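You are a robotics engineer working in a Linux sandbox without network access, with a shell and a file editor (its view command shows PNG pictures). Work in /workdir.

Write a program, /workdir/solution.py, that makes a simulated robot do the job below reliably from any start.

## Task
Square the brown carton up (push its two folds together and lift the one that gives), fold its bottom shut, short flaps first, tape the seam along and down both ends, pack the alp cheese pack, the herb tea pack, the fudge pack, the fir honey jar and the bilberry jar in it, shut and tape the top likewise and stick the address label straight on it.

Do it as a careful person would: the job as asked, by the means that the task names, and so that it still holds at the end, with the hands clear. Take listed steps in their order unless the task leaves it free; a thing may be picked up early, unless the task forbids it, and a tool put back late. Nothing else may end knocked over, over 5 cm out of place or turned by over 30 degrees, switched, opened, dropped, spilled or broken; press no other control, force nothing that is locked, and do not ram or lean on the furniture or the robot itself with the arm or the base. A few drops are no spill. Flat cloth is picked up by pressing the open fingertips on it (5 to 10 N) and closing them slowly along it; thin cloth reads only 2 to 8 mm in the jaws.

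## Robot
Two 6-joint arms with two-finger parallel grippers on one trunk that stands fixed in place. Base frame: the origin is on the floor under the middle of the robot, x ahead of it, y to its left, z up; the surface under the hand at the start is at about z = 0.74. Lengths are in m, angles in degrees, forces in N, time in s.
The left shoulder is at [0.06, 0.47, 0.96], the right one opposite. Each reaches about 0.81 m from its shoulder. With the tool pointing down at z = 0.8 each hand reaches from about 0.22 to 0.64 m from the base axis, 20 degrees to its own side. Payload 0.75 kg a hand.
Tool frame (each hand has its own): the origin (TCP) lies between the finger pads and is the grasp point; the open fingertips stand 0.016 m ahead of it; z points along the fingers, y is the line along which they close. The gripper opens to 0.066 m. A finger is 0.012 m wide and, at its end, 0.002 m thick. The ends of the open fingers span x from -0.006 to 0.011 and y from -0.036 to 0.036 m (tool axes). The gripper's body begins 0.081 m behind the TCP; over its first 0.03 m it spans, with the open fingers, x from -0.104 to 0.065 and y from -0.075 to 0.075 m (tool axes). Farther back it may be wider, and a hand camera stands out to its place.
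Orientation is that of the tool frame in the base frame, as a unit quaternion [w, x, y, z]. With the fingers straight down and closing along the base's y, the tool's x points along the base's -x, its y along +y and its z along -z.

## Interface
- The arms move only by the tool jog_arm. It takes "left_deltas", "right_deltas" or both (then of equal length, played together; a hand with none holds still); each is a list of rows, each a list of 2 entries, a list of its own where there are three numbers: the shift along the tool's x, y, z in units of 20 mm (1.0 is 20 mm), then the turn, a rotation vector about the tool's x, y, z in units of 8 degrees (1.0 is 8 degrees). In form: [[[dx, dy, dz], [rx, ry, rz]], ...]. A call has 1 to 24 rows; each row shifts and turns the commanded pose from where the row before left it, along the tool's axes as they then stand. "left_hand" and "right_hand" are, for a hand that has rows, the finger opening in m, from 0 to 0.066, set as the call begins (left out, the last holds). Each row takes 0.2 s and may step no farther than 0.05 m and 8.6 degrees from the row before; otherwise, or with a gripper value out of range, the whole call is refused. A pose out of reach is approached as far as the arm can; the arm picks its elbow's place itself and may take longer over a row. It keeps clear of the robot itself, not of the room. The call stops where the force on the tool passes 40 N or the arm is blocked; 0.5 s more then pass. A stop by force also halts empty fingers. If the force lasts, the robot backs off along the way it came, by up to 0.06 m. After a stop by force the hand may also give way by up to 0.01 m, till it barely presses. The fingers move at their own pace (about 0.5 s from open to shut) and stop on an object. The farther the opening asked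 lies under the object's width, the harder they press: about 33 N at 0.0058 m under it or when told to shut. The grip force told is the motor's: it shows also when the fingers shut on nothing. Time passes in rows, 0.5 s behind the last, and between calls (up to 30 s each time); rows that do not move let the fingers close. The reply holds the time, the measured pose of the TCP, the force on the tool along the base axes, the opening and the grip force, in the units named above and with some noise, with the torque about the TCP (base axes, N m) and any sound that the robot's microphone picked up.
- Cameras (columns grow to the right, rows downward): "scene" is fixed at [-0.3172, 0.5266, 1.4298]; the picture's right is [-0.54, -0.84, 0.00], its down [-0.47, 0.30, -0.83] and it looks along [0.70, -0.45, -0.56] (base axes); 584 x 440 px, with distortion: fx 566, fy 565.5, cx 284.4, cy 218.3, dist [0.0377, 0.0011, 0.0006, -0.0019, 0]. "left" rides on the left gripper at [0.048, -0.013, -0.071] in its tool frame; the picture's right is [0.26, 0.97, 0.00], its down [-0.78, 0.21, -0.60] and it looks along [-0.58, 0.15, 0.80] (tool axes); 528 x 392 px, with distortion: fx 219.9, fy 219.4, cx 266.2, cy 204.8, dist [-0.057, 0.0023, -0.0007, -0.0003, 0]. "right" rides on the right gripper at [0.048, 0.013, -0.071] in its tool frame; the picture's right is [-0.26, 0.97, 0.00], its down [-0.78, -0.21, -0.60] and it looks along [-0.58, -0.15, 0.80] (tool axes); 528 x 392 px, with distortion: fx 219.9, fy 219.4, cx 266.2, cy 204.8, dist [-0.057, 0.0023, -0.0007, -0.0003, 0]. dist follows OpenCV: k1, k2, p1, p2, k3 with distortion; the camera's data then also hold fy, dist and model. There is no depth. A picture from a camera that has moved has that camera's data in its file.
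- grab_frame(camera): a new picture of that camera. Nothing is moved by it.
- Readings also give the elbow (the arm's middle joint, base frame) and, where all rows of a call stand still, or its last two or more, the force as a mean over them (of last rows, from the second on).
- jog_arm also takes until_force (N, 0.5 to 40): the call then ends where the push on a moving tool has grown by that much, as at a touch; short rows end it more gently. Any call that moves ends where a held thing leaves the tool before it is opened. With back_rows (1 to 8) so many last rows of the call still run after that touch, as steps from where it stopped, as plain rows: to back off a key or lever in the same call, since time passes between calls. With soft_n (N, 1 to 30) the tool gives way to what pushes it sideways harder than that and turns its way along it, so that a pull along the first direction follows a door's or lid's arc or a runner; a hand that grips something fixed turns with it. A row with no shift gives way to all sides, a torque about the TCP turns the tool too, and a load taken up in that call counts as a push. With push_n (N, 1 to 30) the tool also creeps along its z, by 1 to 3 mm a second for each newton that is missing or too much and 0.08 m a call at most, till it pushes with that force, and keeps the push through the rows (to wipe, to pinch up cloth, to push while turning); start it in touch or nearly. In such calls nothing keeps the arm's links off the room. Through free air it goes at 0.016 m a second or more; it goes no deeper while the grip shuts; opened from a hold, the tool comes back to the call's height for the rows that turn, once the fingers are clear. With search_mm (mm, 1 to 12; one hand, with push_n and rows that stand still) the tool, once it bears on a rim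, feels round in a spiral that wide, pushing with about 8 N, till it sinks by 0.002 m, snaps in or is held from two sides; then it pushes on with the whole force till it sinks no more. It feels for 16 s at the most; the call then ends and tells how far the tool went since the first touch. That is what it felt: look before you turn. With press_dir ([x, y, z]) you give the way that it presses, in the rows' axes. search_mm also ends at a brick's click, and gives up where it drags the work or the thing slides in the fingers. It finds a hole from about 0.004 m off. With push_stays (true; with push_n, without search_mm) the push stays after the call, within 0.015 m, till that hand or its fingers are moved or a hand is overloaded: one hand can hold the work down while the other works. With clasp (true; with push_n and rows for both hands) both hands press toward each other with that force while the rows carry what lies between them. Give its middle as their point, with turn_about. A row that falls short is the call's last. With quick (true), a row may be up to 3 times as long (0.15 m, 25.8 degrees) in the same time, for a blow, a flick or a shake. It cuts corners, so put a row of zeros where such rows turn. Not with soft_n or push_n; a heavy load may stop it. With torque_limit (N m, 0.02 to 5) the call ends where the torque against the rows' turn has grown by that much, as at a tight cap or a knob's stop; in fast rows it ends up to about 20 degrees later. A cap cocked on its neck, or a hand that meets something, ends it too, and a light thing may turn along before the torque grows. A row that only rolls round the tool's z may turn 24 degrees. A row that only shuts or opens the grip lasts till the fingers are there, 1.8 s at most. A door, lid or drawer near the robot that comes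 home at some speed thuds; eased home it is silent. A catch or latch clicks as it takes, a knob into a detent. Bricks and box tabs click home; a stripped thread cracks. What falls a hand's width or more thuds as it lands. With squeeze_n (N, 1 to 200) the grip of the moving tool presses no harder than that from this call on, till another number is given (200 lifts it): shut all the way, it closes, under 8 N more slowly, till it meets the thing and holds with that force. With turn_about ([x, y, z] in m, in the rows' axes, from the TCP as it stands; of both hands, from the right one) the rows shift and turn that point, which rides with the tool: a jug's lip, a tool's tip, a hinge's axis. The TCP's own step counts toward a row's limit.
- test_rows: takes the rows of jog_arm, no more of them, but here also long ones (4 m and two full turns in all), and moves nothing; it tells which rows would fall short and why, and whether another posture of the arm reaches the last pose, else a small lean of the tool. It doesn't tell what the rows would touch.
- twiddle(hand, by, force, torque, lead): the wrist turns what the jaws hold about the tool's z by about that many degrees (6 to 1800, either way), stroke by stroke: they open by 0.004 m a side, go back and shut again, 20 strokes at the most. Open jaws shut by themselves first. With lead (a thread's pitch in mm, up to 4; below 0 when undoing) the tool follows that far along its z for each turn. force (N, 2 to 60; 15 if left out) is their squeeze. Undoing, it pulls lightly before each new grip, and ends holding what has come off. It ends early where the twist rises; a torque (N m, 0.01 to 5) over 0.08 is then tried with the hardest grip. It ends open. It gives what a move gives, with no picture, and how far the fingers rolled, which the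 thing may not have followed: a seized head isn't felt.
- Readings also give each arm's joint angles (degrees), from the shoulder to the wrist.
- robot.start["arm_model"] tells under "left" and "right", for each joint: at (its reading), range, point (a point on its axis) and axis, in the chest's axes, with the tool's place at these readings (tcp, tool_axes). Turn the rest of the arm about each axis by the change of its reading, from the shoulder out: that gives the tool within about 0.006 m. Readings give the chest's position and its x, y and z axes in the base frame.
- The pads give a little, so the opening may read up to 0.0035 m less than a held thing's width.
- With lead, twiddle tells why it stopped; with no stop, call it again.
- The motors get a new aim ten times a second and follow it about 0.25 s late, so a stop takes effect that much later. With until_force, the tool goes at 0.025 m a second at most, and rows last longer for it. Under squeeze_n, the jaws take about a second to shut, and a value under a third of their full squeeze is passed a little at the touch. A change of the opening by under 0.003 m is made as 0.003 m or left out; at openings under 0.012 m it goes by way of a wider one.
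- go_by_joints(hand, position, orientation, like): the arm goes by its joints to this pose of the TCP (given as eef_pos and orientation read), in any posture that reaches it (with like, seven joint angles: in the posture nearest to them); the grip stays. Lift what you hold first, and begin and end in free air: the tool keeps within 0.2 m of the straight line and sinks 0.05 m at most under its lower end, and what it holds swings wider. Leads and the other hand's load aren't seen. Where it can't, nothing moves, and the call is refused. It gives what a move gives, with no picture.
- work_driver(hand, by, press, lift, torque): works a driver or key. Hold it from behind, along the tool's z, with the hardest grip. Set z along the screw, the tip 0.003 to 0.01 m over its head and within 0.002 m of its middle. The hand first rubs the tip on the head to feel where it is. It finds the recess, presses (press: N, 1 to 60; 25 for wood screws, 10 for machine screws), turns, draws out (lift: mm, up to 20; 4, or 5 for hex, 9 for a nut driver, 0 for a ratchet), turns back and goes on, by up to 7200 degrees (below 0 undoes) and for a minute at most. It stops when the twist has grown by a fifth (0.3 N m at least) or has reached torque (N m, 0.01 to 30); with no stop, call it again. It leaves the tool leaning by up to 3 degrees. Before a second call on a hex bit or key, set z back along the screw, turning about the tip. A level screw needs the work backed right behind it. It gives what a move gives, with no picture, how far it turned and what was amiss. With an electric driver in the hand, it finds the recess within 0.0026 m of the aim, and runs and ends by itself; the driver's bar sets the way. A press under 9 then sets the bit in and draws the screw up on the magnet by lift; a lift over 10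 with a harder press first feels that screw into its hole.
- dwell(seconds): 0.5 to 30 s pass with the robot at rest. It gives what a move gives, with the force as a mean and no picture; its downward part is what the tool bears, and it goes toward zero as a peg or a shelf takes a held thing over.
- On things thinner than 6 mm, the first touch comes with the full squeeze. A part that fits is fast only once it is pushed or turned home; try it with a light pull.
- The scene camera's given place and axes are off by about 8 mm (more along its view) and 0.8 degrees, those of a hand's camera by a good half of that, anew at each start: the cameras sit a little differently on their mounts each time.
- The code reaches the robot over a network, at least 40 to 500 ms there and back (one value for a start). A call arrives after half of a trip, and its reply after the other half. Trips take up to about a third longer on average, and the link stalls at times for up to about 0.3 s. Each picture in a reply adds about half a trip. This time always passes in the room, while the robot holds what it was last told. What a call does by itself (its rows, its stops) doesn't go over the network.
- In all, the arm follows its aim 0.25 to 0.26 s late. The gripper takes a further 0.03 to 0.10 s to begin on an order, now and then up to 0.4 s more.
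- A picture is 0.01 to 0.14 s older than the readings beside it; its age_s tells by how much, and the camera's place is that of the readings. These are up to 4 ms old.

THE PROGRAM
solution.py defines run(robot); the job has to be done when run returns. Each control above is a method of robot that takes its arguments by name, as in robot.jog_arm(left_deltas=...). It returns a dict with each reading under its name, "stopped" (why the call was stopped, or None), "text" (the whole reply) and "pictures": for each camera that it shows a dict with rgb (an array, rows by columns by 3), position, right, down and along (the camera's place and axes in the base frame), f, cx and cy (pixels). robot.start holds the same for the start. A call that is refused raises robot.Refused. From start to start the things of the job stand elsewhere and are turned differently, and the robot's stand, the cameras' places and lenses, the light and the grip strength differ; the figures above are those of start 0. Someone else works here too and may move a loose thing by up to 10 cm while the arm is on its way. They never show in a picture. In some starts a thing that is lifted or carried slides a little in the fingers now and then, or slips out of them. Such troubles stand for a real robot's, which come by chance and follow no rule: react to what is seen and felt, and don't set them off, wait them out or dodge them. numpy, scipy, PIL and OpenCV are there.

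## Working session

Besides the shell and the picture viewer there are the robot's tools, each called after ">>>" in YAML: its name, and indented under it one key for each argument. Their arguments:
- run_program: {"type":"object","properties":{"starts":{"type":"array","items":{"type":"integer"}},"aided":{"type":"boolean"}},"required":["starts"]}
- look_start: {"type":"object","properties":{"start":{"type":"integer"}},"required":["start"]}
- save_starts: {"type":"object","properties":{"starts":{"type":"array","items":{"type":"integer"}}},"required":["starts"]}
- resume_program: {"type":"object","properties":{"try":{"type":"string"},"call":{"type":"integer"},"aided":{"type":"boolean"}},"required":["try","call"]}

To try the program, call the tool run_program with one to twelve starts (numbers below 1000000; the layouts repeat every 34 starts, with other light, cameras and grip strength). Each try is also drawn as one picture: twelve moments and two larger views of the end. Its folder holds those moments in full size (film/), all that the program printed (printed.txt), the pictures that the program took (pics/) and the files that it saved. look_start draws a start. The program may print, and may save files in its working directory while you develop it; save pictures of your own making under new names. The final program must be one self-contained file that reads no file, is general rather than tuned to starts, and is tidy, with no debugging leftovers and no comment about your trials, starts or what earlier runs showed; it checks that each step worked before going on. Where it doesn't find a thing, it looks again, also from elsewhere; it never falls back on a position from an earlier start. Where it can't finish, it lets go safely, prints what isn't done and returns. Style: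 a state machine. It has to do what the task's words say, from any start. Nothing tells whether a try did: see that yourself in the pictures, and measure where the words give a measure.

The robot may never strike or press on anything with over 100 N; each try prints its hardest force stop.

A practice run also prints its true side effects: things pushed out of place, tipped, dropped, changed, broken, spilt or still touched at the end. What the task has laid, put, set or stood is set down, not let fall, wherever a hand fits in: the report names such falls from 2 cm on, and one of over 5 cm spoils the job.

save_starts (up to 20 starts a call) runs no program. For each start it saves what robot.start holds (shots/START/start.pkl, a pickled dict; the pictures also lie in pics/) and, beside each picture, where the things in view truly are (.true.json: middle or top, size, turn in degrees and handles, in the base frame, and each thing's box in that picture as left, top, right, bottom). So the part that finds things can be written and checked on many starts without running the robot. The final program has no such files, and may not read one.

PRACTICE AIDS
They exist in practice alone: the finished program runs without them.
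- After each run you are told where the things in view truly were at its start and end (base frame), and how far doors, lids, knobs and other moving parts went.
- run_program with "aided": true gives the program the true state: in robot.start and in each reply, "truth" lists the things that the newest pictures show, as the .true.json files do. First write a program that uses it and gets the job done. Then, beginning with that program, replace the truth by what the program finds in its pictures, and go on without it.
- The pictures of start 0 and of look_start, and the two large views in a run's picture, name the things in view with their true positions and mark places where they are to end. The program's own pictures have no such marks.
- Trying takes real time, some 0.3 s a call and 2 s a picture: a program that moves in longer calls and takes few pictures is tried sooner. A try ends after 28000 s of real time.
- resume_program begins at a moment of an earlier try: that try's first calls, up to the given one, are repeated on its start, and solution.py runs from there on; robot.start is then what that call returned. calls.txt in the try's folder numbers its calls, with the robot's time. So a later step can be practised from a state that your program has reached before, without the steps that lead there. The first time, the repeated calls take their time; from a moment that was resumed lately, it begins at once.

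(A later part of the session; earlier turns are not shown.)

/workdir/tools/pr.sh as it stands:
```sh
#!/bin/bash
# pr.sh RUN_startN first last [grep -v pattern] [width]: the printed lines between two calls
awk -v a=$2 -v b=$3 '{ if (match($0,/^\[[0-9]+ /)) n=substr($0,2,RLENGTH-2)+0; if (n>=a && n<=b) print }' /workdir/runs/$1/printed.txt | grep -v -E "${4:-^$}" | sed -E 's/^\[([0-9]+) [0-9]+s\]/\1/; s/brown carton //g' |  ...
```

```bash
cd /workdir; cat src/p4_cell.py src/p9_job.py
```

```text
# ---------------------------------------------------------------- the workplace

# Joint angles from which either hand's camera looks over its half of the table.
SURVEY = vec((90, 14, 128, -104, 63, -80), (81, -3, 118, -69, 50, -117), (73, 2, 128, -50, 52, 11),
             (70, 0, 114, -16, 56, 21), (15, 0, 106, 6, 97, 0), (11, 2, 107, -22, 80, -89),
             (25, 38, 62, 15, 105, -79), (38, 29, 54, 31, 87, 115), (14, 25, 84, 57, 78, 101),
             (8, 25, 107, 83, 65, 94), (0, 19, 83, 33, 86, 72))
UNSEEN = [Block.spanning((-1, -1, 0), (1, 1, 0.85)), Block.spanning((0.57, -0.35, 0), (1, 0.35, 0.95)),
          Block.spanning((0.63, -0.35, 0), (1, 0.35, 1.07))]
RESTING = vec(15, -15, 110, 0, 85, 15)


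class Cell:
    """The robot and what it knows about the things on its table."""

    def __init__(self, robot):
        self.robot = robot
        self.body = Body(robot)
        self.left, self.right = self.arms = self.body.arms
        self.cameras = {name: Camera(name, arm) for name, arm in
                        (("left", self.left), ("right", self.right), ("scene", None))}
        self.fields = {arm: View(self.cameras[arm.name], robot.start["pictures"][arm.name], [arm], [OPEN]) for arm in self.arms}
        self.goods, self.gun, self.label = goods(), tape_gun(), address_label()
        self.loose = []             # the things that stand on the table
        self.fixed = UNSEEN
        self.edge = self.flat = self.carton = None
        self.attempt = 0            # how often the step in hand has failed
        self.held = None            # the tape gun's frame in that of the right hand, while that holds it

    def blocks(self, *but, carton=True):
        """What the arms have to keep clear of."""
        things = [block for thing in self.loose if thing not in but for block in thing.blocks]
        if carton and self.carton:
            things += self.carton.blocks
        elif carton and self.flat is not None:
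            things.append(Block.spanning((-0.142, -0.205, 0), (0.142, 0.205, 0.013), on_table(*self.flat)))
        return self.fixed + things

    def hiders(self, sought=None):
        """What may stand between a camera and a thing, or else the carton."""
        shapes = [placed(thing.frame, cuboid(thing.low, thing.high) if thing is self.label else thing.shape)
                  for thing in self.loose if thing is not sought]
        if self.held is not None and sought is not self.gun:
            shapes.append(placed(self.right.where @ self.held, GUN))
        if sought and self.carton:
            shapes.append(self.carton.shape)
        return np.concatenate(shapes) if shapes else ()

    def travel(self, goals, gaps=None):
        self.body.travel(goals, self.blocks(), gaps)

    def snap(self, *names):
        gaps = [self.body.opening(arm) for arm in self.arms]
        return [View(self.cameras[name], self.robot.grab_frame(camera=name)["pictures"][name], self.arms, gaps)
                for name in names]

    def rate(self, arm, ways, blocks, gap=None, touching=True, other=None):
        """For ways (lists of tool poses): a cost that grows as reach or room run short, and their joint angles."""
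        ways = np.asarray(ways)
        q, margins = arm.joints(ways.reshape(-1, 4, 4))
        q, margins = q.reshape(len(ways), -1, 6), margins.reshape(len(ways), -1).min(1)
        swing = np.abs(np.diff(q, axis=1, prepend=q[:, :1])).max((1, 2))
        fine = (margins > 0) & (swing < 60)
        room = np.full(len(ways), -1.0)
        if fine.any():
            room[fine] = arm.clearance(q[fine].reshape(-1, 6), blocks, other, gap, touching).reshape(fine.sum(), -1).min(1)
        costs = np.maximum(1 - margins / 12, 0) ** 2 + 2 * np.maximum(1 - room / 0.016, 0) ** 2
        for posture in arm.shunned:
            costs += 2 * np.maximum(1 - np.linalg.norm((q - posture) * JOINT_LEVER, axis=-1).min(1) / 0.08, 0)
        return np.where(fine & (room > -0.004), costs, np.inf), q

    def ranked(self, arm, way, options, blocks, dislike=lambda *option: 0, **conditions):
        """The options for which the arm can follow way(*option), the easiest first: cost, option, joint angles."""
        options = list(options)
        rated = zip(*self.rate(arm, [way(*option) for option in options], blocks, **conditions), options) if options else []
        ways = [(cost + dislike(*option) + 0.3 * np.linalg.norm((q[0] - arm.aim) * JOINT_LEVER), option, q)
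                for cost, q, option in rated if np.isfinite(cost)]
        ways = sorted((entry for entry in ways if np.isfinite(entry[0])), key=lambda entry: entry[0])
        if not ways:
            raise NoWay(f"the {arm.name} arm has no way to get there")
        return ways

    def choose(self, *arguments, **conditions):
        return self.ranked(*arguments, **conditions)[0][1]

    def choose_pair(self, lefts, rights, gaps, dislike=lambda left, right: 0):
        """Of the ranked options of both arms, the easiest two with which they keep clear of each other."""
        pairs = sorted(((a[0] + b[0] + dislike(a[1], b[1]), a, b) for a in lefts[:150] for b in rights[:300]),
                       key=lambda pair: pair[0])
        best, least = None, np.inf
        for cost, left, right in pairs[:4000]:
            if cost > least:
                break
            apart = self.left.apart(left[2], self.right.balls(right[2], gaps[1]), gaps[0]).min()
            cost += 3 * max(1 - apart / 0.03, 0) ** 2
            if apart > 0.005 and cost < least:
                best, least = {self.left: left[1], self.right: right[1]}, cost
        if not best:
            raise Trouble("the hands would be in each other's way")
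        say(best.values(), round(least, 2))
        return best

    def vantage(self, arm, point, distance, azimuths, elevations=(40, 50, 60), other=None, sights=()):
        """A tool pose from which the hand's camera sees a point, and as many further sights as it can."""
        field = self.fields[arm]

        def way(toward, elevation, roll, farther, nod):
            ray = -cos(elevation) * heading(toward) - sin(elevation) * Z
            sight = axes_from(vec(-nod, -0.26 * nod * arm.mirror, 0.97), Y)
            axes = axes_from(ray, heading(toward + 90)) @ spin(Z, roll) @ sight.T
            return [pose(point - distance * farther * ray - axes @ field.mount[:3, 3], axes)]

        def dislike(*option):
            shown = field.shows(within(way(*option)[0] @ field.mount, np.vstack([point, *sights])))
            return option[3] / 2 + 4 * np.mean(~shown)

        options = itertools.product(azimuths, elevations, range(0, 360, 45), (1, 1.2), (0.25, 0.42) if len(sights) else (0.25,))
        return way(*self.choose(arm, way, options, self.blocks(), dislike, gap=OPEN, touching=False, other=other))[0]

    def look(self, point, distance, azimuths, **options):
        """Pictures of a point from the scene camera and from the hands given, each from one of its azimuths."""
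        goals, other = {}, None
        for arm in self.arms:
            if arm not in azimuths:
                other = arm.balls(arm.aim)
        for arm, choices in azimuths.items():
            goals[arm] = self.vantage(arm, point, distance, choices, other=other, **options)
            other = arm.balls(arm.joints(goals[arm])[0], OPEN)
        self.travel(goals, {arm: OPEN for arm in goals})
        return self.snap(*(arm.name for arm in goals), "scene")

    def look_round(self, point, distance=0.33, **options):
        """Pictures of a point from either side. After trouble they are taken from elsewhere."""
        sides = vec(*((60, 80, 100, 120, 140), (110, 125, 140), (50, 65, 80, 95), (70, 90, 110, 130))[self.attempt])
        return self.look(point, distance + 0.012 * self.attempt,
                         {arm: -arm.mirror * sides for arm in self.arms if not len(arm.load)}, **options)

    def survey(self):
        """Looks over the whole table, learns the errors of arms and cameras, and finds everything."""
        views = []
        for k, q in enumerate(SURVEY + (0, 1, -1, 2)[self.attempt] * vec(4, 0, 0, 0, 0, 20)):
            self.travel({arm: q for arm in self.arms}, {arm: OPEN for arm in self.arms})
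            views += self.snap("left", "right", *["scene"] * (k == 5))
        for camera in self.cameras.values():
            balance(camera, views)
        *guess, score = spot(views, "card", "card", FLAT, range(-50, 51, 5), 0.03)
        result = calibrate(views, list(self.cameras.values()), guess)
        if score < 0.3 or result.support < 0.4:
            raise Trouble("the flat carton was not found")
        for arm in self.arms:
            arm.aim = arm.read + arm.offsets
        self.flat, self.edge = result.values[:3], table_edge(views)
        leaflet = leaflet_block(views, self.flat[0] + 0.1)
        self.loose = []
        for thing in self.goods[::-1] + [self.gun, self.label]:
            free = (GRID[..., 0] > self.edge) & (leaflet.distance(GRID + TABLE * Z) > 0.01)
            for block in self.blocks()[len(self.fixed):]:
                free &= block.distance(GRID + (TABLE + 0.005) * Z) > 0.012
            side = np.sign(GRID[..., 1] - self.flat[1]) == (-1 if thing is self.gun or thing is self.label else 1)
            if not (thing.find(views, free & side) or thing.find(views, free)):
                raise Trouble(f"the {thing.name} was not found")
            self.loose.append(thing)
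        self.fixed = [leaflet]

    def find_lying(self):
        """Finds the carton as it lies on one of its walls, flat or opened by any angle."""
        centre = self.carton.frame[:3, 3] if self.carton else on_table(*self.flat)[:3, 3]
        views, best = self.look_round(centre, 0.36), 0.5
        for shear in ([self.carton.shear] if self.carton else []) + [0, 6, 20, 45, 70]:
            if shear:
                guess = Carton(lying((*centre[:2], self.flat[2]), shear), shear).sought(views)
                carton, result = guess.found(views, self.hiders(), 0.015, 6, 8, 1)
                carton, result = carton.found(views, self.hiders(), 0.008, 3, 4, 1)
                carton, flat = carton if carton.shear > 8 else None, flat_of(carton)
            else:
                *guess, _ = spot(views, "card", "card", FLAT, self.flat[2] + np.arange(-40, 41, 5), 0.03, near(centre, 0.25))
                result = fit(views, lambda values: placed(on_table(*values), FLAT), "card", guess, (0.02, 0.02, 5), 0.025,
                             hiders=self.hiders())
                carton, flat = None, result.values
                say('flat', flat, round(result.support, 2))
            if result.support > best:
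                best, self.carton, self.flat = result.support, carton, flat
            if best > 0.75:
                break
        if best == 0.5:
            raise Trouble("the carton was not found")

    def find_carton(self, views, shift=0.015, turn=6, shear=3, flaps=3, uppers=()):
        """Brings what is known of the opened carton up to date, given how far it may be off and how its flaps may stand."""
        guesses = [replace(self.carton, upper=upper) for upper in uppers] or [self.carton]
        fits = [guess.found(views, self.hiders(), shift, turn, shear, flaps) for guess in guesses]
        for wide in True, False:
            carton, result = max(fits, key=lambda pair: pair[1].support)
            if result.support < 0.75:
                fits.append((self.carton.sought(views) if wide else carton).found(views, self.hiders(), 0.015, 6, shear, flaps))
        carton, result = max(fits, key=lambda pair: pair[1].support)
        if result.support < 0.52:
            raise Trouble("the carton does not show where it should be")
        self.carton = carton

    def likeliest(self, guesses):
        """Of some named guesses at how the carton stands, the one that a fresh look bears out best."""
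        views = self.look_round(vec(*self.carton.frame[:2, 3], TABLE + 0.1), 0.4)
        fits = [(name, *guess.sought(views).found(views, self.hiders(), 0.015, 6, 8, 5)) for name, guess in guesses]
        name, carton, result = max(fits, key=lambda entry: entry[2].support)
        if result.support < 0.55:
            raise Trouble("the carton does not stand or lie in a way that can be worked with")
        return name, carton

    def inspect(self, shift=0.012, flaps=6, uppers=()):
        """Looks at the standing carton from both sides."""
        views = self.look_round(self.carton.frame[:3, 3] + 0.04 * Z, sights=self.carton.rims)
        self.find_carton(views, shift, 400 * shift, 4, flaps, uppers)
        return views

    def measure_flaps(self, *flaps):
        """Looks at the standing carton and seeks some of its flaps, which may have come to rest at any angle."""
        views = self.inspect(0.02, (5, 8, 5, 8))
        for flap in flaps:
            self.carton.upper[flap] = self.carton.flap_angle(views, flap, np.arange(-64, 75 if flap % 2 else 110, 3))
        say('flaps', self.carton.upper)
        self.find_carton(views, 0.005, 2, 2, (0, 8, 0, 8))

    def confirm(self, name, shape, colour, thing=None):
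        """Checks, from where the hands are, that a thing still is where it was seen."""
        result = fit(self.snap("left", "right", "scene"), lambda values: placed(pose((*values, 0)), shape), colour,
                     (0, 0), (0.003, 0.003), 0.012, hiders=self.hiders(thing))
        say('confirm', name, result.values, round(result.support, 2), result.marks)
        if result.marks > 20 and result.support < 0.3:
            raise Trouble(f"the {name} has been moved")

    def find_thing(self, thing, distance=0.22, arm=None):
        """Takes a close look at a thing, and wider ones if it doesn't show plainly where it was."""
        arm = arm or (self.left if thing.place[1] > 0 else self.right)
        free = GRID[..., 0] > self.edge
        for block in self.blocks(thing, carton=False) + (self.carton.blocks[:1] if self.carton else []):
            free &= block.distance(GRID + (TABLE + 0.01) * Z) > 0

        def look(farther, sides, **options):
            centre = thing.block.frame[:3, 3]
            return self.look(centre, distance * farther, {arm: azimuth(arm.shoulder - centre) + vec(*sides)}, **options)

        def shows(views, radius, least):
            return thing.find(views, free & near(thing.place, radius), self.hiders(thing), least)

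        def shows_closely():
            return shows(look(1, (-40, 0, 40), elevations=(65, 80))[:1], 0.02, 0.95)

        if shows_closely():
            return
        views, last = [], thing.place
        for radius, farther, least in (0.14, 1.5, 0.8), (0.3 + 0.1 * self.attempt, 1.7, 0.55):
            views += look(farther, (-40, 0, 40), elevations=(65, 80)) + look(farther, (-100, 100))[:1]
            if shows(views, radius, least):
                if np.linalg.norm((thing.place - last)[:2]) > 0.02:
                    shows_closely()
                return
        raise Trouble(f"the {thing.name} was not found")

    def confirm_carton(self):
        self.confirm("carton", self.carton.shape if self.carton else placed(on_table(*self.flat), FLAT), "card")

    def confirm_thing(self, thing):
        self.confirm(thing.name, placed(thing.frame, thing.shape), thing.outline, thing)

    def approach(self, goals, gaps, backs, check=None, step=0.015):
        """Travels to points short of the goals by the given shifts, makes a last check, then goes straight in."""
        self.travel({arm: shifted(goal, backs[arm]) for arm, goal in goals.items()}, gaps)
        if check:
            check()
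        self.body.trim(*goals, tolerance=0.003)
        self.body.move({arm: [shifted(goal, short * unit(backs[arm])) for short in (0.012, 0.006, 0.002, 0)]
                        for arm, goal in goals.items()}, step=step)


# ---------------------------------------------------------------- the state machine

# Each state is a method, which may name the state to go on with. Otherwise the next one in this table follows.
STATES = {
    "survey": "find the things on the table",
    "gather": "bring the goods within easy reach",
    "make_room": "make room for squaring",
    "square": "square the carton up",
    "true_up": "make its walls stay square",
    "stand_up": "stand it on end",
    "fold_short_flaps": "fold the short flaps",
    "fold_long_flaps": "fold the long flaps",
    "place_for_taping": "place the carton for taping",
    "fetch_gun": "take up the tape gun",
    "tape": "tape the seam",
    "return_gun": "put the tape gun back",
    "check_tape": "check the tape",
    "turn_over": "turn the carton over",
    "align": "place it for packing",
    "splay": "open its top",
    "pick": "take up the goods",
    "put": "pack the goods",
    "peel_label": "peel the label off",
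    "stick_label": "stick the label on",
    "press_label": "press the label down",
    "tidy_gun": "leave the tape gun where it belongs",
    "rest": "take the hands clear",
}
# After trouble a state is tried again, but after these the carton has to be sought first.
RECOVERIES = {"square": "make_room", "stand_up": "find_fallen", "turn_over": "find_turned",
              "fold_short_flaps": "bring_back", "fold_long_flaps": "bring_back"}
TRIES = 4


class Job(Label):
    def __init__(self, robot):
        super().__init__(robot)
        self.state = self.task = "survey"
        self.failures = Counter()

    def step(self):
        """Runs one state. After trouble the hands withdraw, and the robot looks afresh and tries again."""
        order = [*STATES, "done"]
        stage = self.state, self.upright, self.packed
        self.task, self.attempt = self.state if self.state in STATES else self.task, self.failures[stage]
        try:
            self.state = getattr(self, self.state)() or order[order.index(self.state) + 1]
        except (Trouble, self.robot.Refused) as trouble:
            print(f"While trying to {STATES[self.task]}: {trouble}.")
            say('TROUBLE', [(f.name, f.lineno) for f in traceback.extract_tb(trouble.__traceback__)][1:4])
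            self.failures[stage] += 1
            self.withdraw()
            if self.failures[stage] >= TRIES:
                self.state = "give_up"
            else:
                self.state = getattr(trouble, "then", None) or RECOVERIES.get(self.state, self.state)

    def withdraw(self):
        """Notes what has left the hands, lets go of all that they aren't meant to hold, and backs them off."""
        body = self.body
        with suppress(Trouble, self.robot.Refused):
            body.move({arm: arm.where for arm in self.arms}, rows=2, rest=3, push=dict.fromkeys(self.arms, 0 * Z))
        if self.taken and not self.holds_thing():
            self.lose_thing()
        if self.held is not None and not self.holds_gun():
            self.lose_gun()
        for arm in self.arms:
            if not len(arm.load) and arm.gap <= 0.02:
                with suppress(Trouble, self.robot.Refused):
                    body.grip(arm, min(body.opening(arm) + 0.015, OPEN))
        goals = {arm: self.way_out(arm) for arm in self.arms}
        for arms in self.arms, [self.left], [self.right]:
            with suppress(Trouble, self.robot.Refused):
                body.move({arm: goals[arm] for arm in arms}, step=0.012)

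    def way_out(self, arm):
        """A pose a little back and up for a hand that is close to something."""
        close = arm.clearance(arm.aim, self.blocks())[0] < 0.05
        poses = [shifted(arm.target, up * Z) @ pose(-back * Z) for back, up in ((0.04, 0.04), (0, 0.05), (0.04, 0))]
        return next((hand for hand in poses if close and arm.joints(hand)[1] > -2), arm.target)

    def rest(self):
        self.travel({arm: RESTING for arm in self.arms}, {arm: OPEN for arm in self.arms if not len(arm.load)})

    def give_up(self):
        """Puts down what the hands hold, takes them clear and tells what is left."""
        for needed, action in ((self.taken, self.put_aside), (self.held is not None, self.return_gun),
                               (self.pinch, self.return_label), (True, self.rest)):
            if needed:
                with suppress(Trouble, self.robot.Refused):
                    action()
        end = "top" if self.upright else "bottom"
        print(f"Giving up at the carton's {end}, with {self.packed} of {len(self.goods)} goods packed. "
              f"Not done: {STATES[self.task]}, and all that follows it.")
        return "done"


def run(robot):
    job = Job(robot)
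    while job.state != "done":
        job.step()
```

```bash
cd /workdir; bash tools/pr.sh 077_start18 30 60 'xxx' 220; echo; bash tools/pr.sh 077_start19 70 120 'xxx' 220; ls runs/077_start18
```

```text
37 gather
37 make_room
40 thing tape gun False ([0.513, -0.277, 0.769], 0.0)
46 thing tape gun False ([0.513, -0.277, 0.769], 0.0)
While trying to make room for squaring: the right arm has no way to get there.
49 TROUBLE [('make_room', 1619), ('find_gun', 1569), ('find_thing', 1349)]
53 make_room
56 thing tape gun False ([0.513, -0.277, 0.769], 0.0)

75 flat [0.462 0.092 6.12 ] 0.69
75 box [0.46 0.092 0.745] az 96 sh 2 [-0 0 0 -0] sup 0.88 | true [0.454 0.104 0.715] az 95 up -0.00 bW178 lW2
75 box [0.46 0.092 0.745] az 96 sh 2 [-0 0 0 0] sup 0.91 | true [0.454 0.104 0.715] az 95 up -0.00 bW178 lW2
75 square
75 dict_values([(0.025, 26, -20, 0), (-0.018, 0, -20, 0)])
79 confirm carton [-0 -0.002] 0.72 275
86 table [0 0 -0.001] [0 0 -0]
89 right high 0.002051922960748187
91 ahead -0.006200850772681449 0.0026690016262531984 [0.462 -0.077 0.757]
95 lag 0.0032 28.5
101 press 6 [3.6 0.8 8.5]
102 press 9 [3.3 -1.6 12.6]
108 true_up
112 box [0.456 0.111 0.828] az 92 sh 88 [0 0 -0 0] sup 0.95 | true [0.451 0.106 0.828] az 92 up -0.00 bW92 lW88 rW88
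112 box [0.456 0.111 0.828] az 92 sh 88 [0 0 -0 0] sup 0.96 | true [0.451 0.106 0.828] az 92 up -0.00 bW92 lW88 rW88
While trying to make its walls stay square: the right arm has no way to get there.
112 TROUBLE [('true_up', 1754), ('choose', 1180), ('ranked', 1176)]
116 true_up
120 box [0.457 0.111 0.828] az 92 sh 88 [0 0 -0 0] sup 0.94 | true [0.451 0.106 0.828] az 92 up -0.00 bW92 lW88 rW88
120 box [0.457 0.111 0.828] az 92 sh 88 [0 0 -1 0] sup 0.93 | true [0.451 0.106 0.828] az 92 up -0.00 bW92 lW88 rW88
While trying to make its walls stay square: the right arm has no way to get there.
120 TROUBLE [('true_up', 1754), ('choose', 1180), ('ranked', 1176)]
calls.txt
extra.pkl
film
film.png
log.pkl
pics
printed.txt
shots.pkl
snap_0.pkl
snap_101.pkl
snap_102.pkl
snap_37.pkl
snap_53.pkl
snap_69.pkl
snap_85.pkl
solution.py
```

```bash
cd /workdir; bash tools/pr.sh 077_start18 0 40 'xxx' 220; cat src/p3_things.py | sed -n 130,250p; cat tools/off.py | head -70
```

```text
0 survey
37 gather
37 make_room
40 thing tape gun False ([0.513, -0.277, 0.769], 0.0)
        offsets, camera.correction = share(camera, result.values)
        if camera.arm:
            camera.arm.offsets = offsets
    return result



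@dataclass(eq=False)
class Thing:
    """Something that stands on the table: how it looks, how big it is and where it was last seen."""
    name: str
    colour: str
    face: np.ndarray        # the level part of it that has this colour
    shape: np.ndarray
    low: np.ndarray         # two corners of a cuboid round it
    high: np.ndarray
    yaws: range
    outline: str = "anything"
    parts: tuple = ()       # smaller cuboids that fit it better
    squeeze: float = 15.0   # how hard it may be gripped
    place: np.ndarray = None

    @property
    def frame(self):
        return on_table(*self.place)

    @property
    def block(self):
        return Block.spanning(self.low, self.high, self.frame)

    @property
    def blocks(self):
        return [Block.spanning(low, high, self.frame) for low, high in self.parts] or [self.block]

    def moved(self, move):
        """The thing after a shift, and a turn about its middle."""
        swing = spin(Z, self.place[2]) - spin(Z, self.place[2] + move[2])
        return replace(self, place=self.place + move + swing @ (self.low + self.high) / 2)

    def find(self, views, region, hiders=(), least=0.55):
        """Looks for the thing over some cells of the grid and keeps its place. Tells whether it showed well enough."""
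        best = least
        for outline in dict.fromkeys((self.outline, self.colour)):
            cells = region
            for _ in range(3):
                *guess, score = spot(views, self.colour, outline, self.face, self.yaws, 0.015, cells)
                if score < 0.15:
                    break
                result = fit(views, lambda values: placed(on_table(*values), self.shape), self.outline, guess,
                             (0.015, 0.015, 15 if len(self.yaws) > 1 else 1e-3), 0.012, 0.005, hiders, creases=True)
                if result.support + score / 2 > best:
                    best, self.place = result.support + score / 2, result.values
                if best > 1.02:
                    return True
                cells = cells & ~near(vec(*guess), 0.04)
        return best > least


def pack(name, colour, length, width, height):
    low, high = vec(-length / 2, -width / 2, 0), vec(length / 2, width / 2, height)
    return Thing(name, colour, plate(low, high), cuboid(low, high), low, high, range(-90, 90, 10), squeeze=5.5)


def jar(name, colour):
    return Thing(name, colour, disc(0, 0, 0.049, 0.025), cylinder(0.0255, 0.004, 0.049),
                 vec(-0.026, -0.026, 0), vec(0.026, 0.026, 0.049), range(1))


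def goods():
    return [pack("alp cheese pack", "yellow", 0.085, 0.052, 0.042), pack("herb tea pack", "green", 0.09, 0.05, 0.045),
            pack("fudge pack", "red", 0.08, 0.048, 0.032), jar("fir honey jar", "yellow"), jar("bilberry jar", "white")]


# The tape gun's frame has its origin on the side plate at the nose, z along the roller and x from the handle to the nose.
ROLL, ROLLER, ROLLER_RADIUS = vec(-0.112, 0.061, 0), vec(-0.006, 0.001, 0.029), 0.012
GUN = np.concatenate([
    cuboid((-0.294, 0.0235, 0.012), (-0.165, 0.0445, 0.046)),
    placed(pose(ROLL), cylinder(0.0545, 0.004, 0.054)), placed(pose(ROLL), disc(0, 0, 0.004, 0.0545)),
    placed(pose(ROLLER), cylinder(ROLLER_RADIUS, -0.026, 0.027)), disc(*ROLLER[:2], 0.002, ROLLER_RADIUS),
    [((-0.06, 0.075, 0.005), (0.043, -0.08, 0), (0, 0, 0.048)),                 # the tape on its way to the roller
     ((-0.186, 0.075, 0.002), (0.106, 0, 0), (0, -0.058, 0)),                   # the side plate
     ((-0.003, 0.01, 0.002), (-0.077, 0.065, 0), (-0.1, 0, 0)),
     ((-0.186, 0.017, 0.002), (0.18, -0.02, 0), (0, 0.013, 0))]])
GUN_PARTS = (((-0.296, 0.022, 0), (-0.165, 0.047, 0.047)), ((-0.167, 0.01, 0), (-0.057, 0.095, 0.058)),
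             ((-0.146, 0.005, 0), (-0.078, 0.116, 0.058)), ((-0.08, -0.015, 0), (0.015, 0.045, 0.058)))


def tape_gun():
    face = np.concatenate([plate((-0.294, 0.023), (-0.165, 0.045, 0.05)), disc(*ROLL[:2], 0.05, 0.048)])
    return Thing("tape gun", "red", face, GUN, vec(-0.296, -0.015, 0), vec(0.015, 0.117, 0.058), range(-60, 61, 4),
                 parts=GUN_PARTS)


# The label's frame has x along the label, from its free end toward the feeder's back.
FEEDER = 0.075
LABEL = plate((-0.057, -0.038), (0.057, 0.038, 0))


def address_label():
    face = placed(pose(FEEDER * Z), LABEL)
    return Thing("address label", "white", face, face, vec(-0.035, -0.062, 0), vec(0.087, 0.062, FEEDER),
                 range(-60, 61, 6), "white")


def near(point, radius):
    """The cells of the grid round a point."""
    return np.linalg.norm(GRID[..., :2] - point[:2], axis=-1) < radius


def table_edge(views):
    """How far ahead the table begins."""
    table = plan_view(views, "table", TABLE)[:, np.abs(GRID[0, :, 1]) < 0.55] > 0.5
    return np.percentile(GRID[np.argmax(table[:, table.any(0)], 0), 0, 0], 25)


def leaflet_block(views, beyond):
    """The room that the leaflet takes up at the back of the table, found from the white along its foot."""
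    white = (plan_view(views, "white", TABLE + 0.005) > 0.5) & (GRID[..., 0] > beyond) & (np.abs(GRID[..., 1]) < 0.45)
    cells = GRID[cv2.morphologyEx(white.astype(np.uint8), cv2.MORPH_OPEN, np.ones((1, 17))) > 0]
    foot = cells[:, 0].min() if len(cells) else GRID[-1, 0, 0]
    return Block.spanning((0, -0.36, -0.1), (0.2, 0.36, 0.31), pose((foot - 0.01, 0, TABLE), spin(Y, 22)))
"""offline access to a run's pictures"""
import sys,glob,json,pickle,time,os
exec(''.join(open(f).read() for f in sorted(glob.glob('/workdir/src/p[0-9]_*.py'))))
np.set_printoptions(precision=3,suppress=True,linewidth=220)
def rawpic(f):
    d=json.load(open(f[:-4]+'.json')); d['rgb']=cv2.imread(f)[...,::-1].copy(); return d
class Rig:
    def __init__(s,run):
        s.dir=f'/workdir/runs/{run}'; s.shots=pickle.load(open(s.dir+'/shots.pkl','rb'))
        files=sorted((f for f in glob.glob(s.dir+'/pics/*.png') if not os.path.basename(f).startswith('000_')),key=lambda f:int(os.path.basename(f).split('_')[0]))
        s.files=files[len(files)-len(s.shots):]
        s.arms=[Arm('left'),Arm('right')]; s.cams=[Camera('left',s.arms[0]),Camera('right',s.arms[1]),Camera('scene')]
        s.truth={t['name']:t for e in s.shots for t in e['truth'] or []}
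    def view(s,k):
        e=s.shots[k]
        for a,q,l in zip(s.arms,e['read'],e['load']): a.read=q; a.load=l
        v=View([c for c in s.cams if c.name==e['cam']][0],rawpic(s.files[k]),s.arms,e['gap']); v.truth={t['name']:t for t in e['truth'] or []}; v.n=e['n']; return v
def flat_true(T):
    c=T['brown carton']; a=c['yaw']+90; return np.r_[(vec(*c['centre'])-0.085*heading(a+90))[:2],a]
def draw(v,shapes,colour=None,col=(255,0,255)):
    im=v.rgb[...,::-1].copy()
    if colour: im=(im*(0.35+0.65*v.likeness(colour)[...,None])).astype(np.uint8)
    im[(v.open==0)&(np.indices(v.open.shape).sum(0)%4==0)]=(160,60,0)
    for sh in shapes:
        f,p,w=rim_marks(sh,0.006); loc=placed(np.linalg.inv(v.frame()),sh); P=np.einsum('nk,nkj->nj',p,loc[f]); u=v.pixels(P)
        ok=(P[:,2]>0.02)&(first_hit(loc,v.rays(u))>P[:,2]-0.006)
        for x,y in u[ok]:
            if 0<=x<im.shape[1]-1 and 0<=y<im.shape[0]-1: cv2.circle(im,(int(round(x*8)),int(round(y*8))),7,col,-1,cv2.LINE_AA,3)
    return im
def sheet(ims,cols,scale=0.6,name='/workdir/tmp/m.png'):
    w,h=int(528*scale),int(392*scale); ims=[cv2.resize(i,(w,h),interpolation=cv2.INTER_AREA) for i in ims]; ims+=[ims[0]*0]*(-len(ims)%cols)
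    cv2.imwrite(name,np.vstack([np.hstack(ims[i:i+cols]) for i in range(0,len(ims),cols)]))
def survey(st):
    cal=pickle.load(open('/workdir/tmp/cal.pkl','rb'))[st]; r=Rig(f'044_start{st}')
    for a,o in zip(r.arms,cal[0]): a.offsets=o
    for c,(k,t) in zip(r.cams,cal[1]): c.correction,c.table_colour=k,t
    r.V=[r.view(k) for k in range(len(r.shots))]; r.flat=cal[2]; r.fix=on_table(*cal[2])@np.linalg.inv(on_table(*flat_true(r.truth))); return r
def crop(v,shapes,centre,size=0.2,out=380,colour=None):
    loc=within(v.frame(),centre); u=v.pixels(loc); k=out/(2*size*v.focus[0]/np.linalg.norm(loc)); M=np.array([[k,0,out/2-k*u[0]],[0,k,out/2-k*u[1]]])
    im=v.rgb[...,::-1]
    if colour: im=(im*(0.35+0.65*v.likeness(colour)[...,None])).astype(np.uint8)
    im=cv2.warpAffine(np.ascontiguousarray(im),M,(out,out),flags=cv2.INTER_CUBIC)
    for sh in shapes:
        f,p,w=rim_marks(sh,size/35); L=placed(np.linalg.inv(v.frame()),sh); P=np.einsum('nk,nkj->nj',p,L[f]); q=v.pixels(P)
        ok=(P[:,2]>0.02)&(first_hit(L,v.rays(q))>P[:,2]-0.004)
        for x,y in np.clip(q[ok]*k+M[:,2],-99,9999): cv2.circle(im,(int(x*8),int(y*8)),7,(255,255,0),-1,cv2.LINE_AA,3)
    return im
def tiles(ims,cols,name='/workdir/tmp/m.png'):
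    ims=list(ims)+[ims[0]*0]*(-len(ims)%cols); cv2.imwrite(name,np.vstack([np.hstack(ims[i:i+cols]) for i in range(0,len(ims),cols)]))
def nearest(V,p,n):
    def cost(v):
        loc=within(v.frame(),p); return np.linalg.norm(loc)/v.focus[0]*220+9*(v.sample(v.open,v.pixels(loc)[None])[0]<.9 or loc[2]<0)+0.2*np.linalg.norm(loc[:2])/np.linalg.norm(loc)
    return sorted(V,key=cost)[:n]
import types
def fake(st,cls):
    sys.path.insert(0,'/workdir/tools'); import layouts as LY
    L=pickle.load(open('/workdir/tmp/lay.pkl','rb'))[st]; T={**L['T'],**LY.layout(st)}; c=cls(types.SimpleNamespace(start=pickle.load(open(f'/workdir/shots/{st}/start.pkl','rb'))))
    o,_,_,a=LY.carton(T); c.flat=np.r_[o,a]; c.loose=[]; c.missing=[]
    for g in c.goods+[c.gun,c.label]:
        t=T.get(g.name if g is not c.gun else 'red tape gun')
        if not t: c.missing.append(g.name); continue
        F=on_table(*t['centre'][:2],t['yaw']+90*(g is c.label))
        if g is c.gun: F=F@pose((0.141,-0.051,0))
        g.place=np.r_[F[:2,3],wrap(azimuth(F[:3,0]))]; c.loose.append(g)
    foot=T['leaflet']['centre'][0]-0.115 if 'leaflet' in T else 0.66
    c.edge=foot-0.42; c.fixed=[Block.spanning((0,-0.36,-0.1),(0.2,0.36,0.31),pose((foot-0.01,0,TABLE),spin(Y,22)))]
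    if L['leaflet'] is not None: c.edge=L['edge']; c.fixed[0].frame=L['leaflet']
    M=pickle.load(open('/workdir/tmp/lay2.pkl','rb'))[st]
    if L['leaflet'] is None:
        if 'leaflet' not in T:
```

View /workdir/runs/077_start18/film.png

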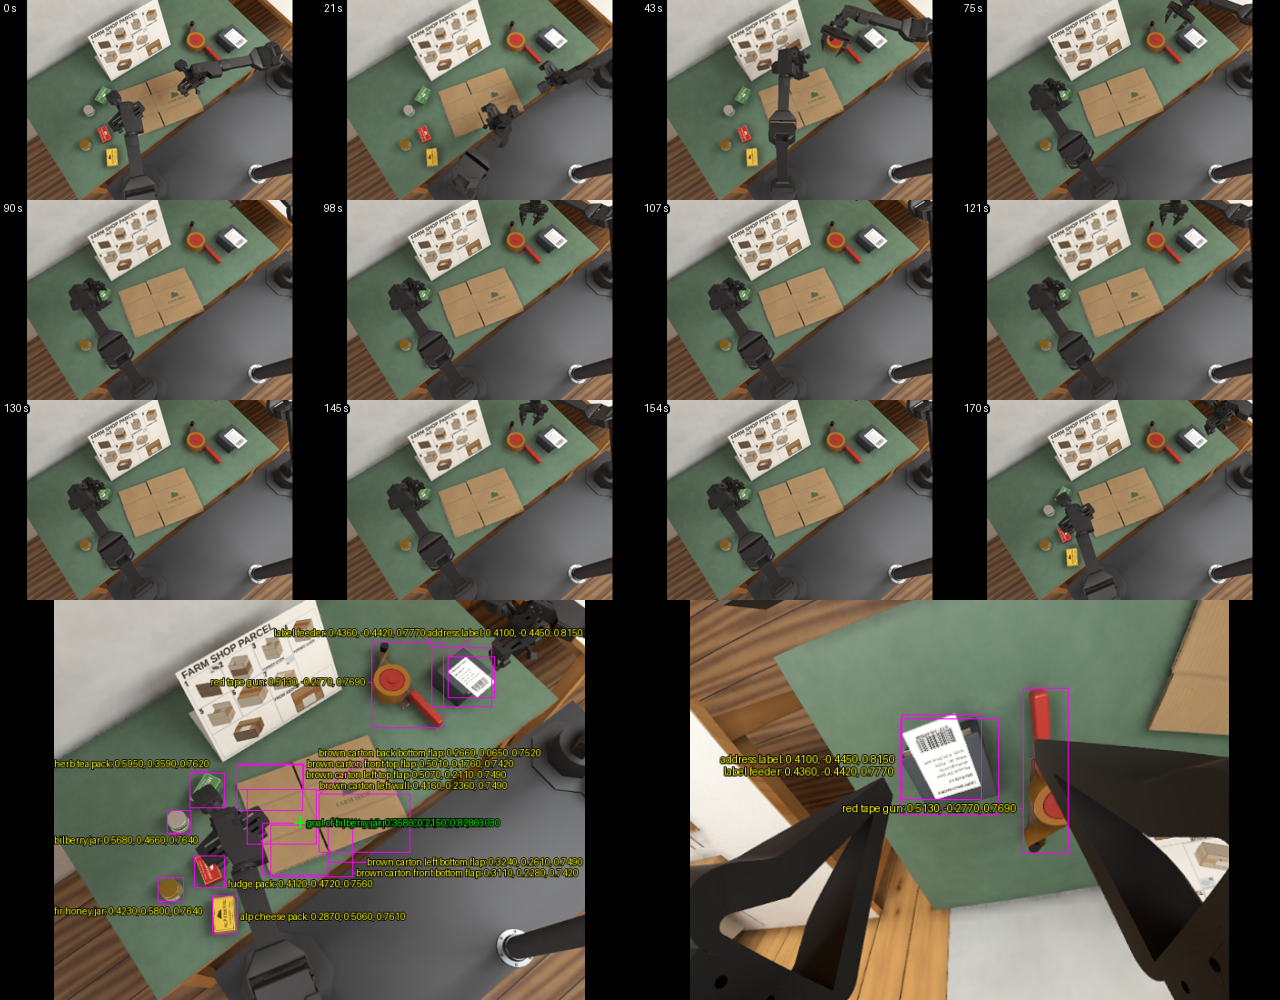

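```bash
cd /workdir; sed -n 70,120p tools/off.py; cat tmp/f2.py; cat src/dev.py
```

```text
        if 'leaflet' not in T:
            foot=max(M['leaflet'][0,3]-0.12,max(g.place[0] for g in c.goods)+0.07,c.flat[0]+0.24); c.fixed=[Block.spanning((0,-0.36,-0.1),(0.2,0.36,0.31),pose((foot-0.01,0,TABLE),spin(Y,22)))]
        c.edge=M['edge']
    if c.gun.place is None and M['gun'] is not None: c.gun.place=M['gun']; c.loose.append(c.gun)
    if c.gun.place is None: c.gun.place=c.flat+(0.18,-0.34,0); c.gun.place[2]=0; c.loose.append(c.gun)
    c.gun_home=None
    for a in c.arms: a.aim=RESTING.copy()
    return c
class _Load(pickle.Unpickler):
    def persistent_load(s,name): return None if name=='tap' else globals()[name]
def snap(run,n): return _Load(open(f'/workdir/runs/{run}/snap_{n}.pkl','rb')).load()
def say(*a): print(' '.join(' '.join(map(str,a)).split()).replace('[ ','[').replace('. ',' ').replace('.]',']'))
def rig(run):
    r=Rig(run); ex=pickle.load(open(r.dir+'/extra.pkl','rb'))
    for a,o in zip(r.arms,ex['offsets']): a.offsets=o
    for c,(k,t) in zip(r.cams,ex['cams']): c.correction,c.table_colour=k,t
    r.fits=ex['fits']; r.upto=lambda n,k=3:[r.view(i) for i in [i for i,e in enumerate(r.shots) if e['n']<=n][-k:]]; return r
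exec(open('/workdir/tools/off.py').read())
def say(*a): pass
def bench(run,upto=37,verbose=True):
    r=rig(run); ks=[k for k,e in enumerate(r.shots) if upto-37<e['n']<=upto]; views=[r.view(k) for k in ks]
    T={}
    for k in ks:
        for t in r.shots[k]['truth'] or []: T.setdefault(t['name'],t)
    st=int(run.split('start')[1])%34
    c=Job(types.SimpleNamespace(start=pickle.load(open(f'/workdir/shots/{st}/start.pkl','rb'))))
    *guess,score=spot(views,'card','card',FLAT,range(-50,51,5),0.03)
    c.flat=fit(views,lambda v:placed(on_table(*v),FLAT),'card',guess,(0.02,0.02,5),0.025).values
    c.edge=table_edge(views); return c,views,T
if __name__=='__main__':
  for run in sys.argv[1:]:
    c,views,T=bench(run); leaflet=leaflet_block(views,c.flat[0]+0.1); print(run,'edge',c.edge)
    _fit=fit
    def fit2(*a,**k):
        res=_fit(*a,**k); print('    fit',a[2],vec(*a[3]),res.values,round(res.support,2),res.marks); return res
    _spot=spot
    def spot2(*a,**k):
        res=_spot(*a,**k); print('    spot',a[1],a[2],res); return res
    fit,spot=fit2,spot2
    for thing in c.goods[::-1]:
        free = (GRID[..., 0] > c.edge) & (leaflet.distance(GRID + TABLE * Z) > 0.01)
        for block in c.blocks()[len(c.fixed):]: free &= block.distance(GRID + (TABLE + 0.005) * Z) > 0.012
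        side = np.sign(GRID[..., 1] - c.flat[1]) == 1
        print(thing.name,T[thing.name]['centre']); ok=thing.find(views,free&side); print('  ->',ok,thing.place)
        if ok: c.loose.append(thing)
    fit,spot=_fit,_spot

# ================================================================ development wrapper
import pickle, time, traceback, io, os
np.set_printoptions(precision=3, suppress=True, linewidth=200)
class Tap:
    def __init__(s, robot):
        s.robot, s.start, s.Refused, s.n, s.truth, s.shots, s.last, s.fresh = robot, robot.start, robot.Refused, 0, {}, [], robot.start, []
        s.keep(robot.start)
    def keep(s, r):
        if 'truth' in r: s.fresh = r['truth']
        for t in r.get('truth') or []: s.truth[t['name']] = dict(t, n=s.n)
        if 'left_eef_pos' in r: s.last = r
    def __getattr__(s, name):
        f = getattr(s.robot, name)
        def call(**k):
            r = f(**k); s.n += 1; s.keep(r)
            if 'left_eef_pos' in r: LOG.append(dict(n=s.n, t=r['time'], truth=r.get('truth'), stopped=r['stopped'], heard=r.get('heard'), text=' '.join(f'{x}: {r[x]}' for x in r if 'reach' in x), **{h: dict(pos=r[h+'_eef_pos'], quat=r[h+'_orientation'], q=r[h+'_joint angles'], F=r[h+'_contact_force'], gap=r[h+'_finger_gap'], aim=a.aim.copy(), off=a.offsets.copy(), push=a.push.copy()) for h, a in zip(('left','right'), BODY[0].arms)}))
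            if name == 'jog_arm' and LOG[-1]['text']: print('      REACH', s.n, LOG[-1]['text'][:300])
            if name == 'grab_frame':
                b = BODY[0]
                s.shots.append(dict(n=s.n, cam=k['camera'], truth=r.get('truth'), read=[a.read.copy() for a in b.arms], gap=[b.opening(a) for a in b.arms], load=[a.load for a in b.arms], offsets=[a.offsets.copy() for a in b.arms]))
            return r
        return call
class Dump(pickle.Pickler):
    def persistent_id(s, o):
        if isinstance(o, Tap): return 'tap'
        if isinstance(o, type) and globals().get(o.__name__) is o and o.__module__ == Tap.__module__: return o.__name__
class Load(pickle.Unpickler):
    def persistent_load(s, name): return TAP[0] if name == 'tap' else globals()[name]
TAP, BODY, LOG, VERBOSE = [], [], [], False
_init = Body.__init__
def _body(s, robot): BODY[:] = [s]; _init(s, robot)
Body.__init__ = _body
def run(robot):
    TAP[:] = [Tap(robot)]; t0 = time.time()
    try: main(TAP[0])
    except Exception as e: print('EXC', repr(e)[:300], [(f.name, f.lineno) for f in traceback.extract_tb(e.__traceback__)][2:])
    pickle.dump(TAP[0].shots, open('shots.pkl', 'wb')); pickle.dump(LOG, open('log.pkl', 'wb')); print(f'calls {TAP[0].n} real {time.time()-t0:.0f}s cpu {time.process_time():.0f}s'); print(' ' * 6000)

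def say(*a): print(f'[{TAP[0].n} {BODY[0].reply["time"]:.0f}s]',' '.join(' '.join(map(str,a)).split()).replace('[ ','[').replace('. ',' ').replace('.]',']'))
def wall(): return ([t['now'] for t in TAP[0].fresh if t['name'] in('brown carton left wall','brown carton right wall')]+[None])[0]
def true_box():
    T={t['name'][13:]:t for t in TAP[0].fresh or [] if t['name'].startswith('brown carton')}
    V={'back bottom flap':(-.056,0,.08675),'front bottom flap':(-.056,0,-.08675),'back top flap':(.056,0,.08675),'front top flap':(.056,0,-.08675),
       'left bottom flap':(-.052,.12175,0),'right bottom flap':(-.052,-.12175,0),'left top flap':(.052,.12175,0),'right top flap':(.052,-.12175,0)}
    a=[(V[k],T[k]['pivot']) for k in V if k in T]
    if len(a)<3: return 'unseen'
    m=np.array([x[0] for x in a]); w=np.array([x[1] for x in a]); R=Rotation.align_vectors(w-w.mean(0),m-m.mean(0))[0].as_matrix(); c=w.mean(0)-R@m.mean(0)
    ax=[t['axis'] for k,t in T.items() if k[:4] in('back','fron') and 'flap' in k]
    return f"{c} az {wrap(azimuth(vec(*ax[0]))-90,180)+90 if ax else 0:.0f} up {R[2,0]:.2f} "+' '.join(f"{k[0]}{k.split()[1][0].upper()}{t['now']:.0f}" for k,t in sorted(T.items()) if 'now' in t and abs(t['now'])>1.5)
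_found=Carton.found
def found(s,views,*a):
    c,r=_found(s,views,*a); say('  box',c.frame[:3,3],f'az {wrap(azimuth(c.frame[:3,0])-90,180)+90:.0f} sh {c.shear:.0f}',c.upper.round(),f'sup {r.support:.2f}','| true',true_box())
    FITS.append(dict(n=TAP[0].n,k=len(views),frame=c.frame,shear=c.shear,upper=c.upper.copy(),lower=c.lower,before=(s.frame,s.shear,s.upper.copy()),args=a)); return c,r
Carton.found=found; FITS=[]
_find=Thing.find
def find(s,views,*a):
    ok=_find(s,views,*a); t=TAP[0].truth.get(s.name if 'gun' not in s.name else 'red tape gun')
    if len(views)<10 or not ok: say('  thing',s.name,ok and s.place,t and (t['centre'],t.get('yaw')))
    return ok
Thing.find=find
def drive(robot,resume=None,until='done',state=None,fix=None):
    if resume:
        robot.n=resume[1]; job=Load(open(f'/workdir/runs/{resume[0]}/snap_{resume[1]}.pkl','rb')).load(); BODY[:]=[job.body]
        for a in job.arms:
            for k,v in Arm(a.name).__dict__.items(): a.__dict__.setdefault(k,v)
        if not hasattr(job,'fields'):
            st=pickle.load(open(f"/workdir/shots/{int(resume[0].split('start')[1])%34}/start.pkl",'rb')); b=Body.__new__(Body); b.left,b.right=b.arms=Arm('left'),Arm('right'); b.sounds=[]; b.note(st)
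            job.fields={a:View(Camera(a.name,c),st['pictures'][a.name],[c],[OPEN]) for a,c in zip(job.arms,b.arms)}
        if state: job.state=state
        if fix: fix(job)
    else: job=Job(robot)
    for v in job.fields.values(): v.rgb=v.brightness=v.roughness=None
    try:
        while job.state not in(until,'done'):
            Dump(open(f'snap_{robot.n}.pkl','wb')).dump(job); say(job.state); job.step()
        Dump(open(f'snap_{robot.n}.pkl','wb')).dump(job); say('end')
    finally:
        pickle.dump(dict(fits=FITS,offsets=[a.offsets for a in job.arms],cams=[(c.correction,c.table_colour) for c in job.cameras.values()]),open('extra.pkl','wb'))
    return job
def true_carton(job):
    T={t['name'][13:]:t for t in TAP[0].fresh or [] if t['name'].startswith('brown carton')}
    V={'back bottom flap':(-.056,0,.08675),'front bottom flap':(-.056,0,-.08675),'back top flap':(.056,0,.08675),'front top flap':(.056,0,-.08675),
       'left bottom flap':(-.052,.12175,0),'right bottom flap':(-.052,-.12175,0),'left top flap':(.052,.12175,0),'right top flap':(.052,-.12175,0)}
    P={'':(0,0,-.08675),'back wall':(0,0,.08675),'left wall':(0,.12175,0),'right wall':(0,-.12175,0)}
    a=[(V[k],T[k]['pivot']) for k in V if k in T]+[(P[k],T[k]['centre']) for k in P if k in T]
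    if len(a)<3: return None
    m=np.array([x[0] for x in a]); w=np.array([x[1] for x in a]); R=Rotation.align_vectors(w-w.mean(0),m-m.mean(0))[0].as_matrix(); c=w.mean(0)-R@m.mean(0)
    x=R[:,1]*np.sign(R[:,1]@job.carton.frame[:3,0]); z=R[:,0]*np.sign(R[:,0]@job.carton.frame[:3,2])
    return pose(c,np.column_stack([x,np.cross(z,x),z]))
def true_gun_frame(job):
    t=[t for t in TAP[0].fresh or [] if t['name']=='red tape gun']
    if not t: return None
    t=t[0]; c=vec(*t['centre']); v=c-vec(*t['handles'][0]); y=-job.right.where[:3,1]
    R=Rotation.align_vectors([unit(v),y],[unit(vec(0.094,0.0163,0)),Y],weights=[10,1])[0].as_matrix()
    return pose(c-R@vec(-0.141,0.051,0.029),R)
def true_gun(job):
    G,C=true_gun_frame(job),true_carton(job)
    if G is None or C is None: return 'unseen'
    b=within(job.carton.frame,carry(job.right.where@job.held,ROLLER))-TOP*Z
    fl=[round(t['now']) for t in TAP[0].fresh if 'flap' in t['name'] and t['name'][13:17] in('back','fron') and ('top' if job.upright else 'bottom') in t['name']]
    return f"true {((within(C,carry(G,ROLLER))-TOP*Z)*1000).round()} own {(b*1000).round()} box {(C[:3,3]*1000).round()} {azimuth(C[:3,0]):.0f} {min(fl+[99])} F {(job.body.force(job.right)@C[:3,:3]).round()} {(job.body.force(job.left)@C[:3,:3]).round()}"
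def mark(job): Dump(open(f'snap_{TAP[0].n}.pkl','wb')).dump(job); say('mark')
def true_thing(job, thing):
    t=[t for t in (job.snap('left','right','scene') and 0 or TAP[0].truth.values()) if t['name']==thing.name and t['n']>TAP[0].n-3]; C=true_carton(job)
    if not t or C is None: return 'unseen'
    return f"{(within(C,vec(*t[0]['centre']))*1000).round()} yaw {wrap(t[0].get('yaw',0)-azimuth(C[:3,0]),180):.0f} box {(C[:3,3]*1000).round()} {azimuth(C[:3,0]):.0f} { {k:v for k,v in t[0].items() if k not in ('name','box','centre','yaw','n','size')} }"
def true_label(job):
    t=[t for t in TAP[0].fresh or [] if t['name']=='address label']; C=true_carton(job)
    if C is None: C=job.carton.frame
    if not t: return 'unseen'
    return f"{((within(C,vec(*t[0]['centre']))-TOP*Z)*1000).round()} yaw {wrap(t[0].get('yaw',0)+90-azimuth(C[:3,0]),180):.0f} tilt {t[0].get('tilt')} {t[0].get('foot_top_z')}"
```

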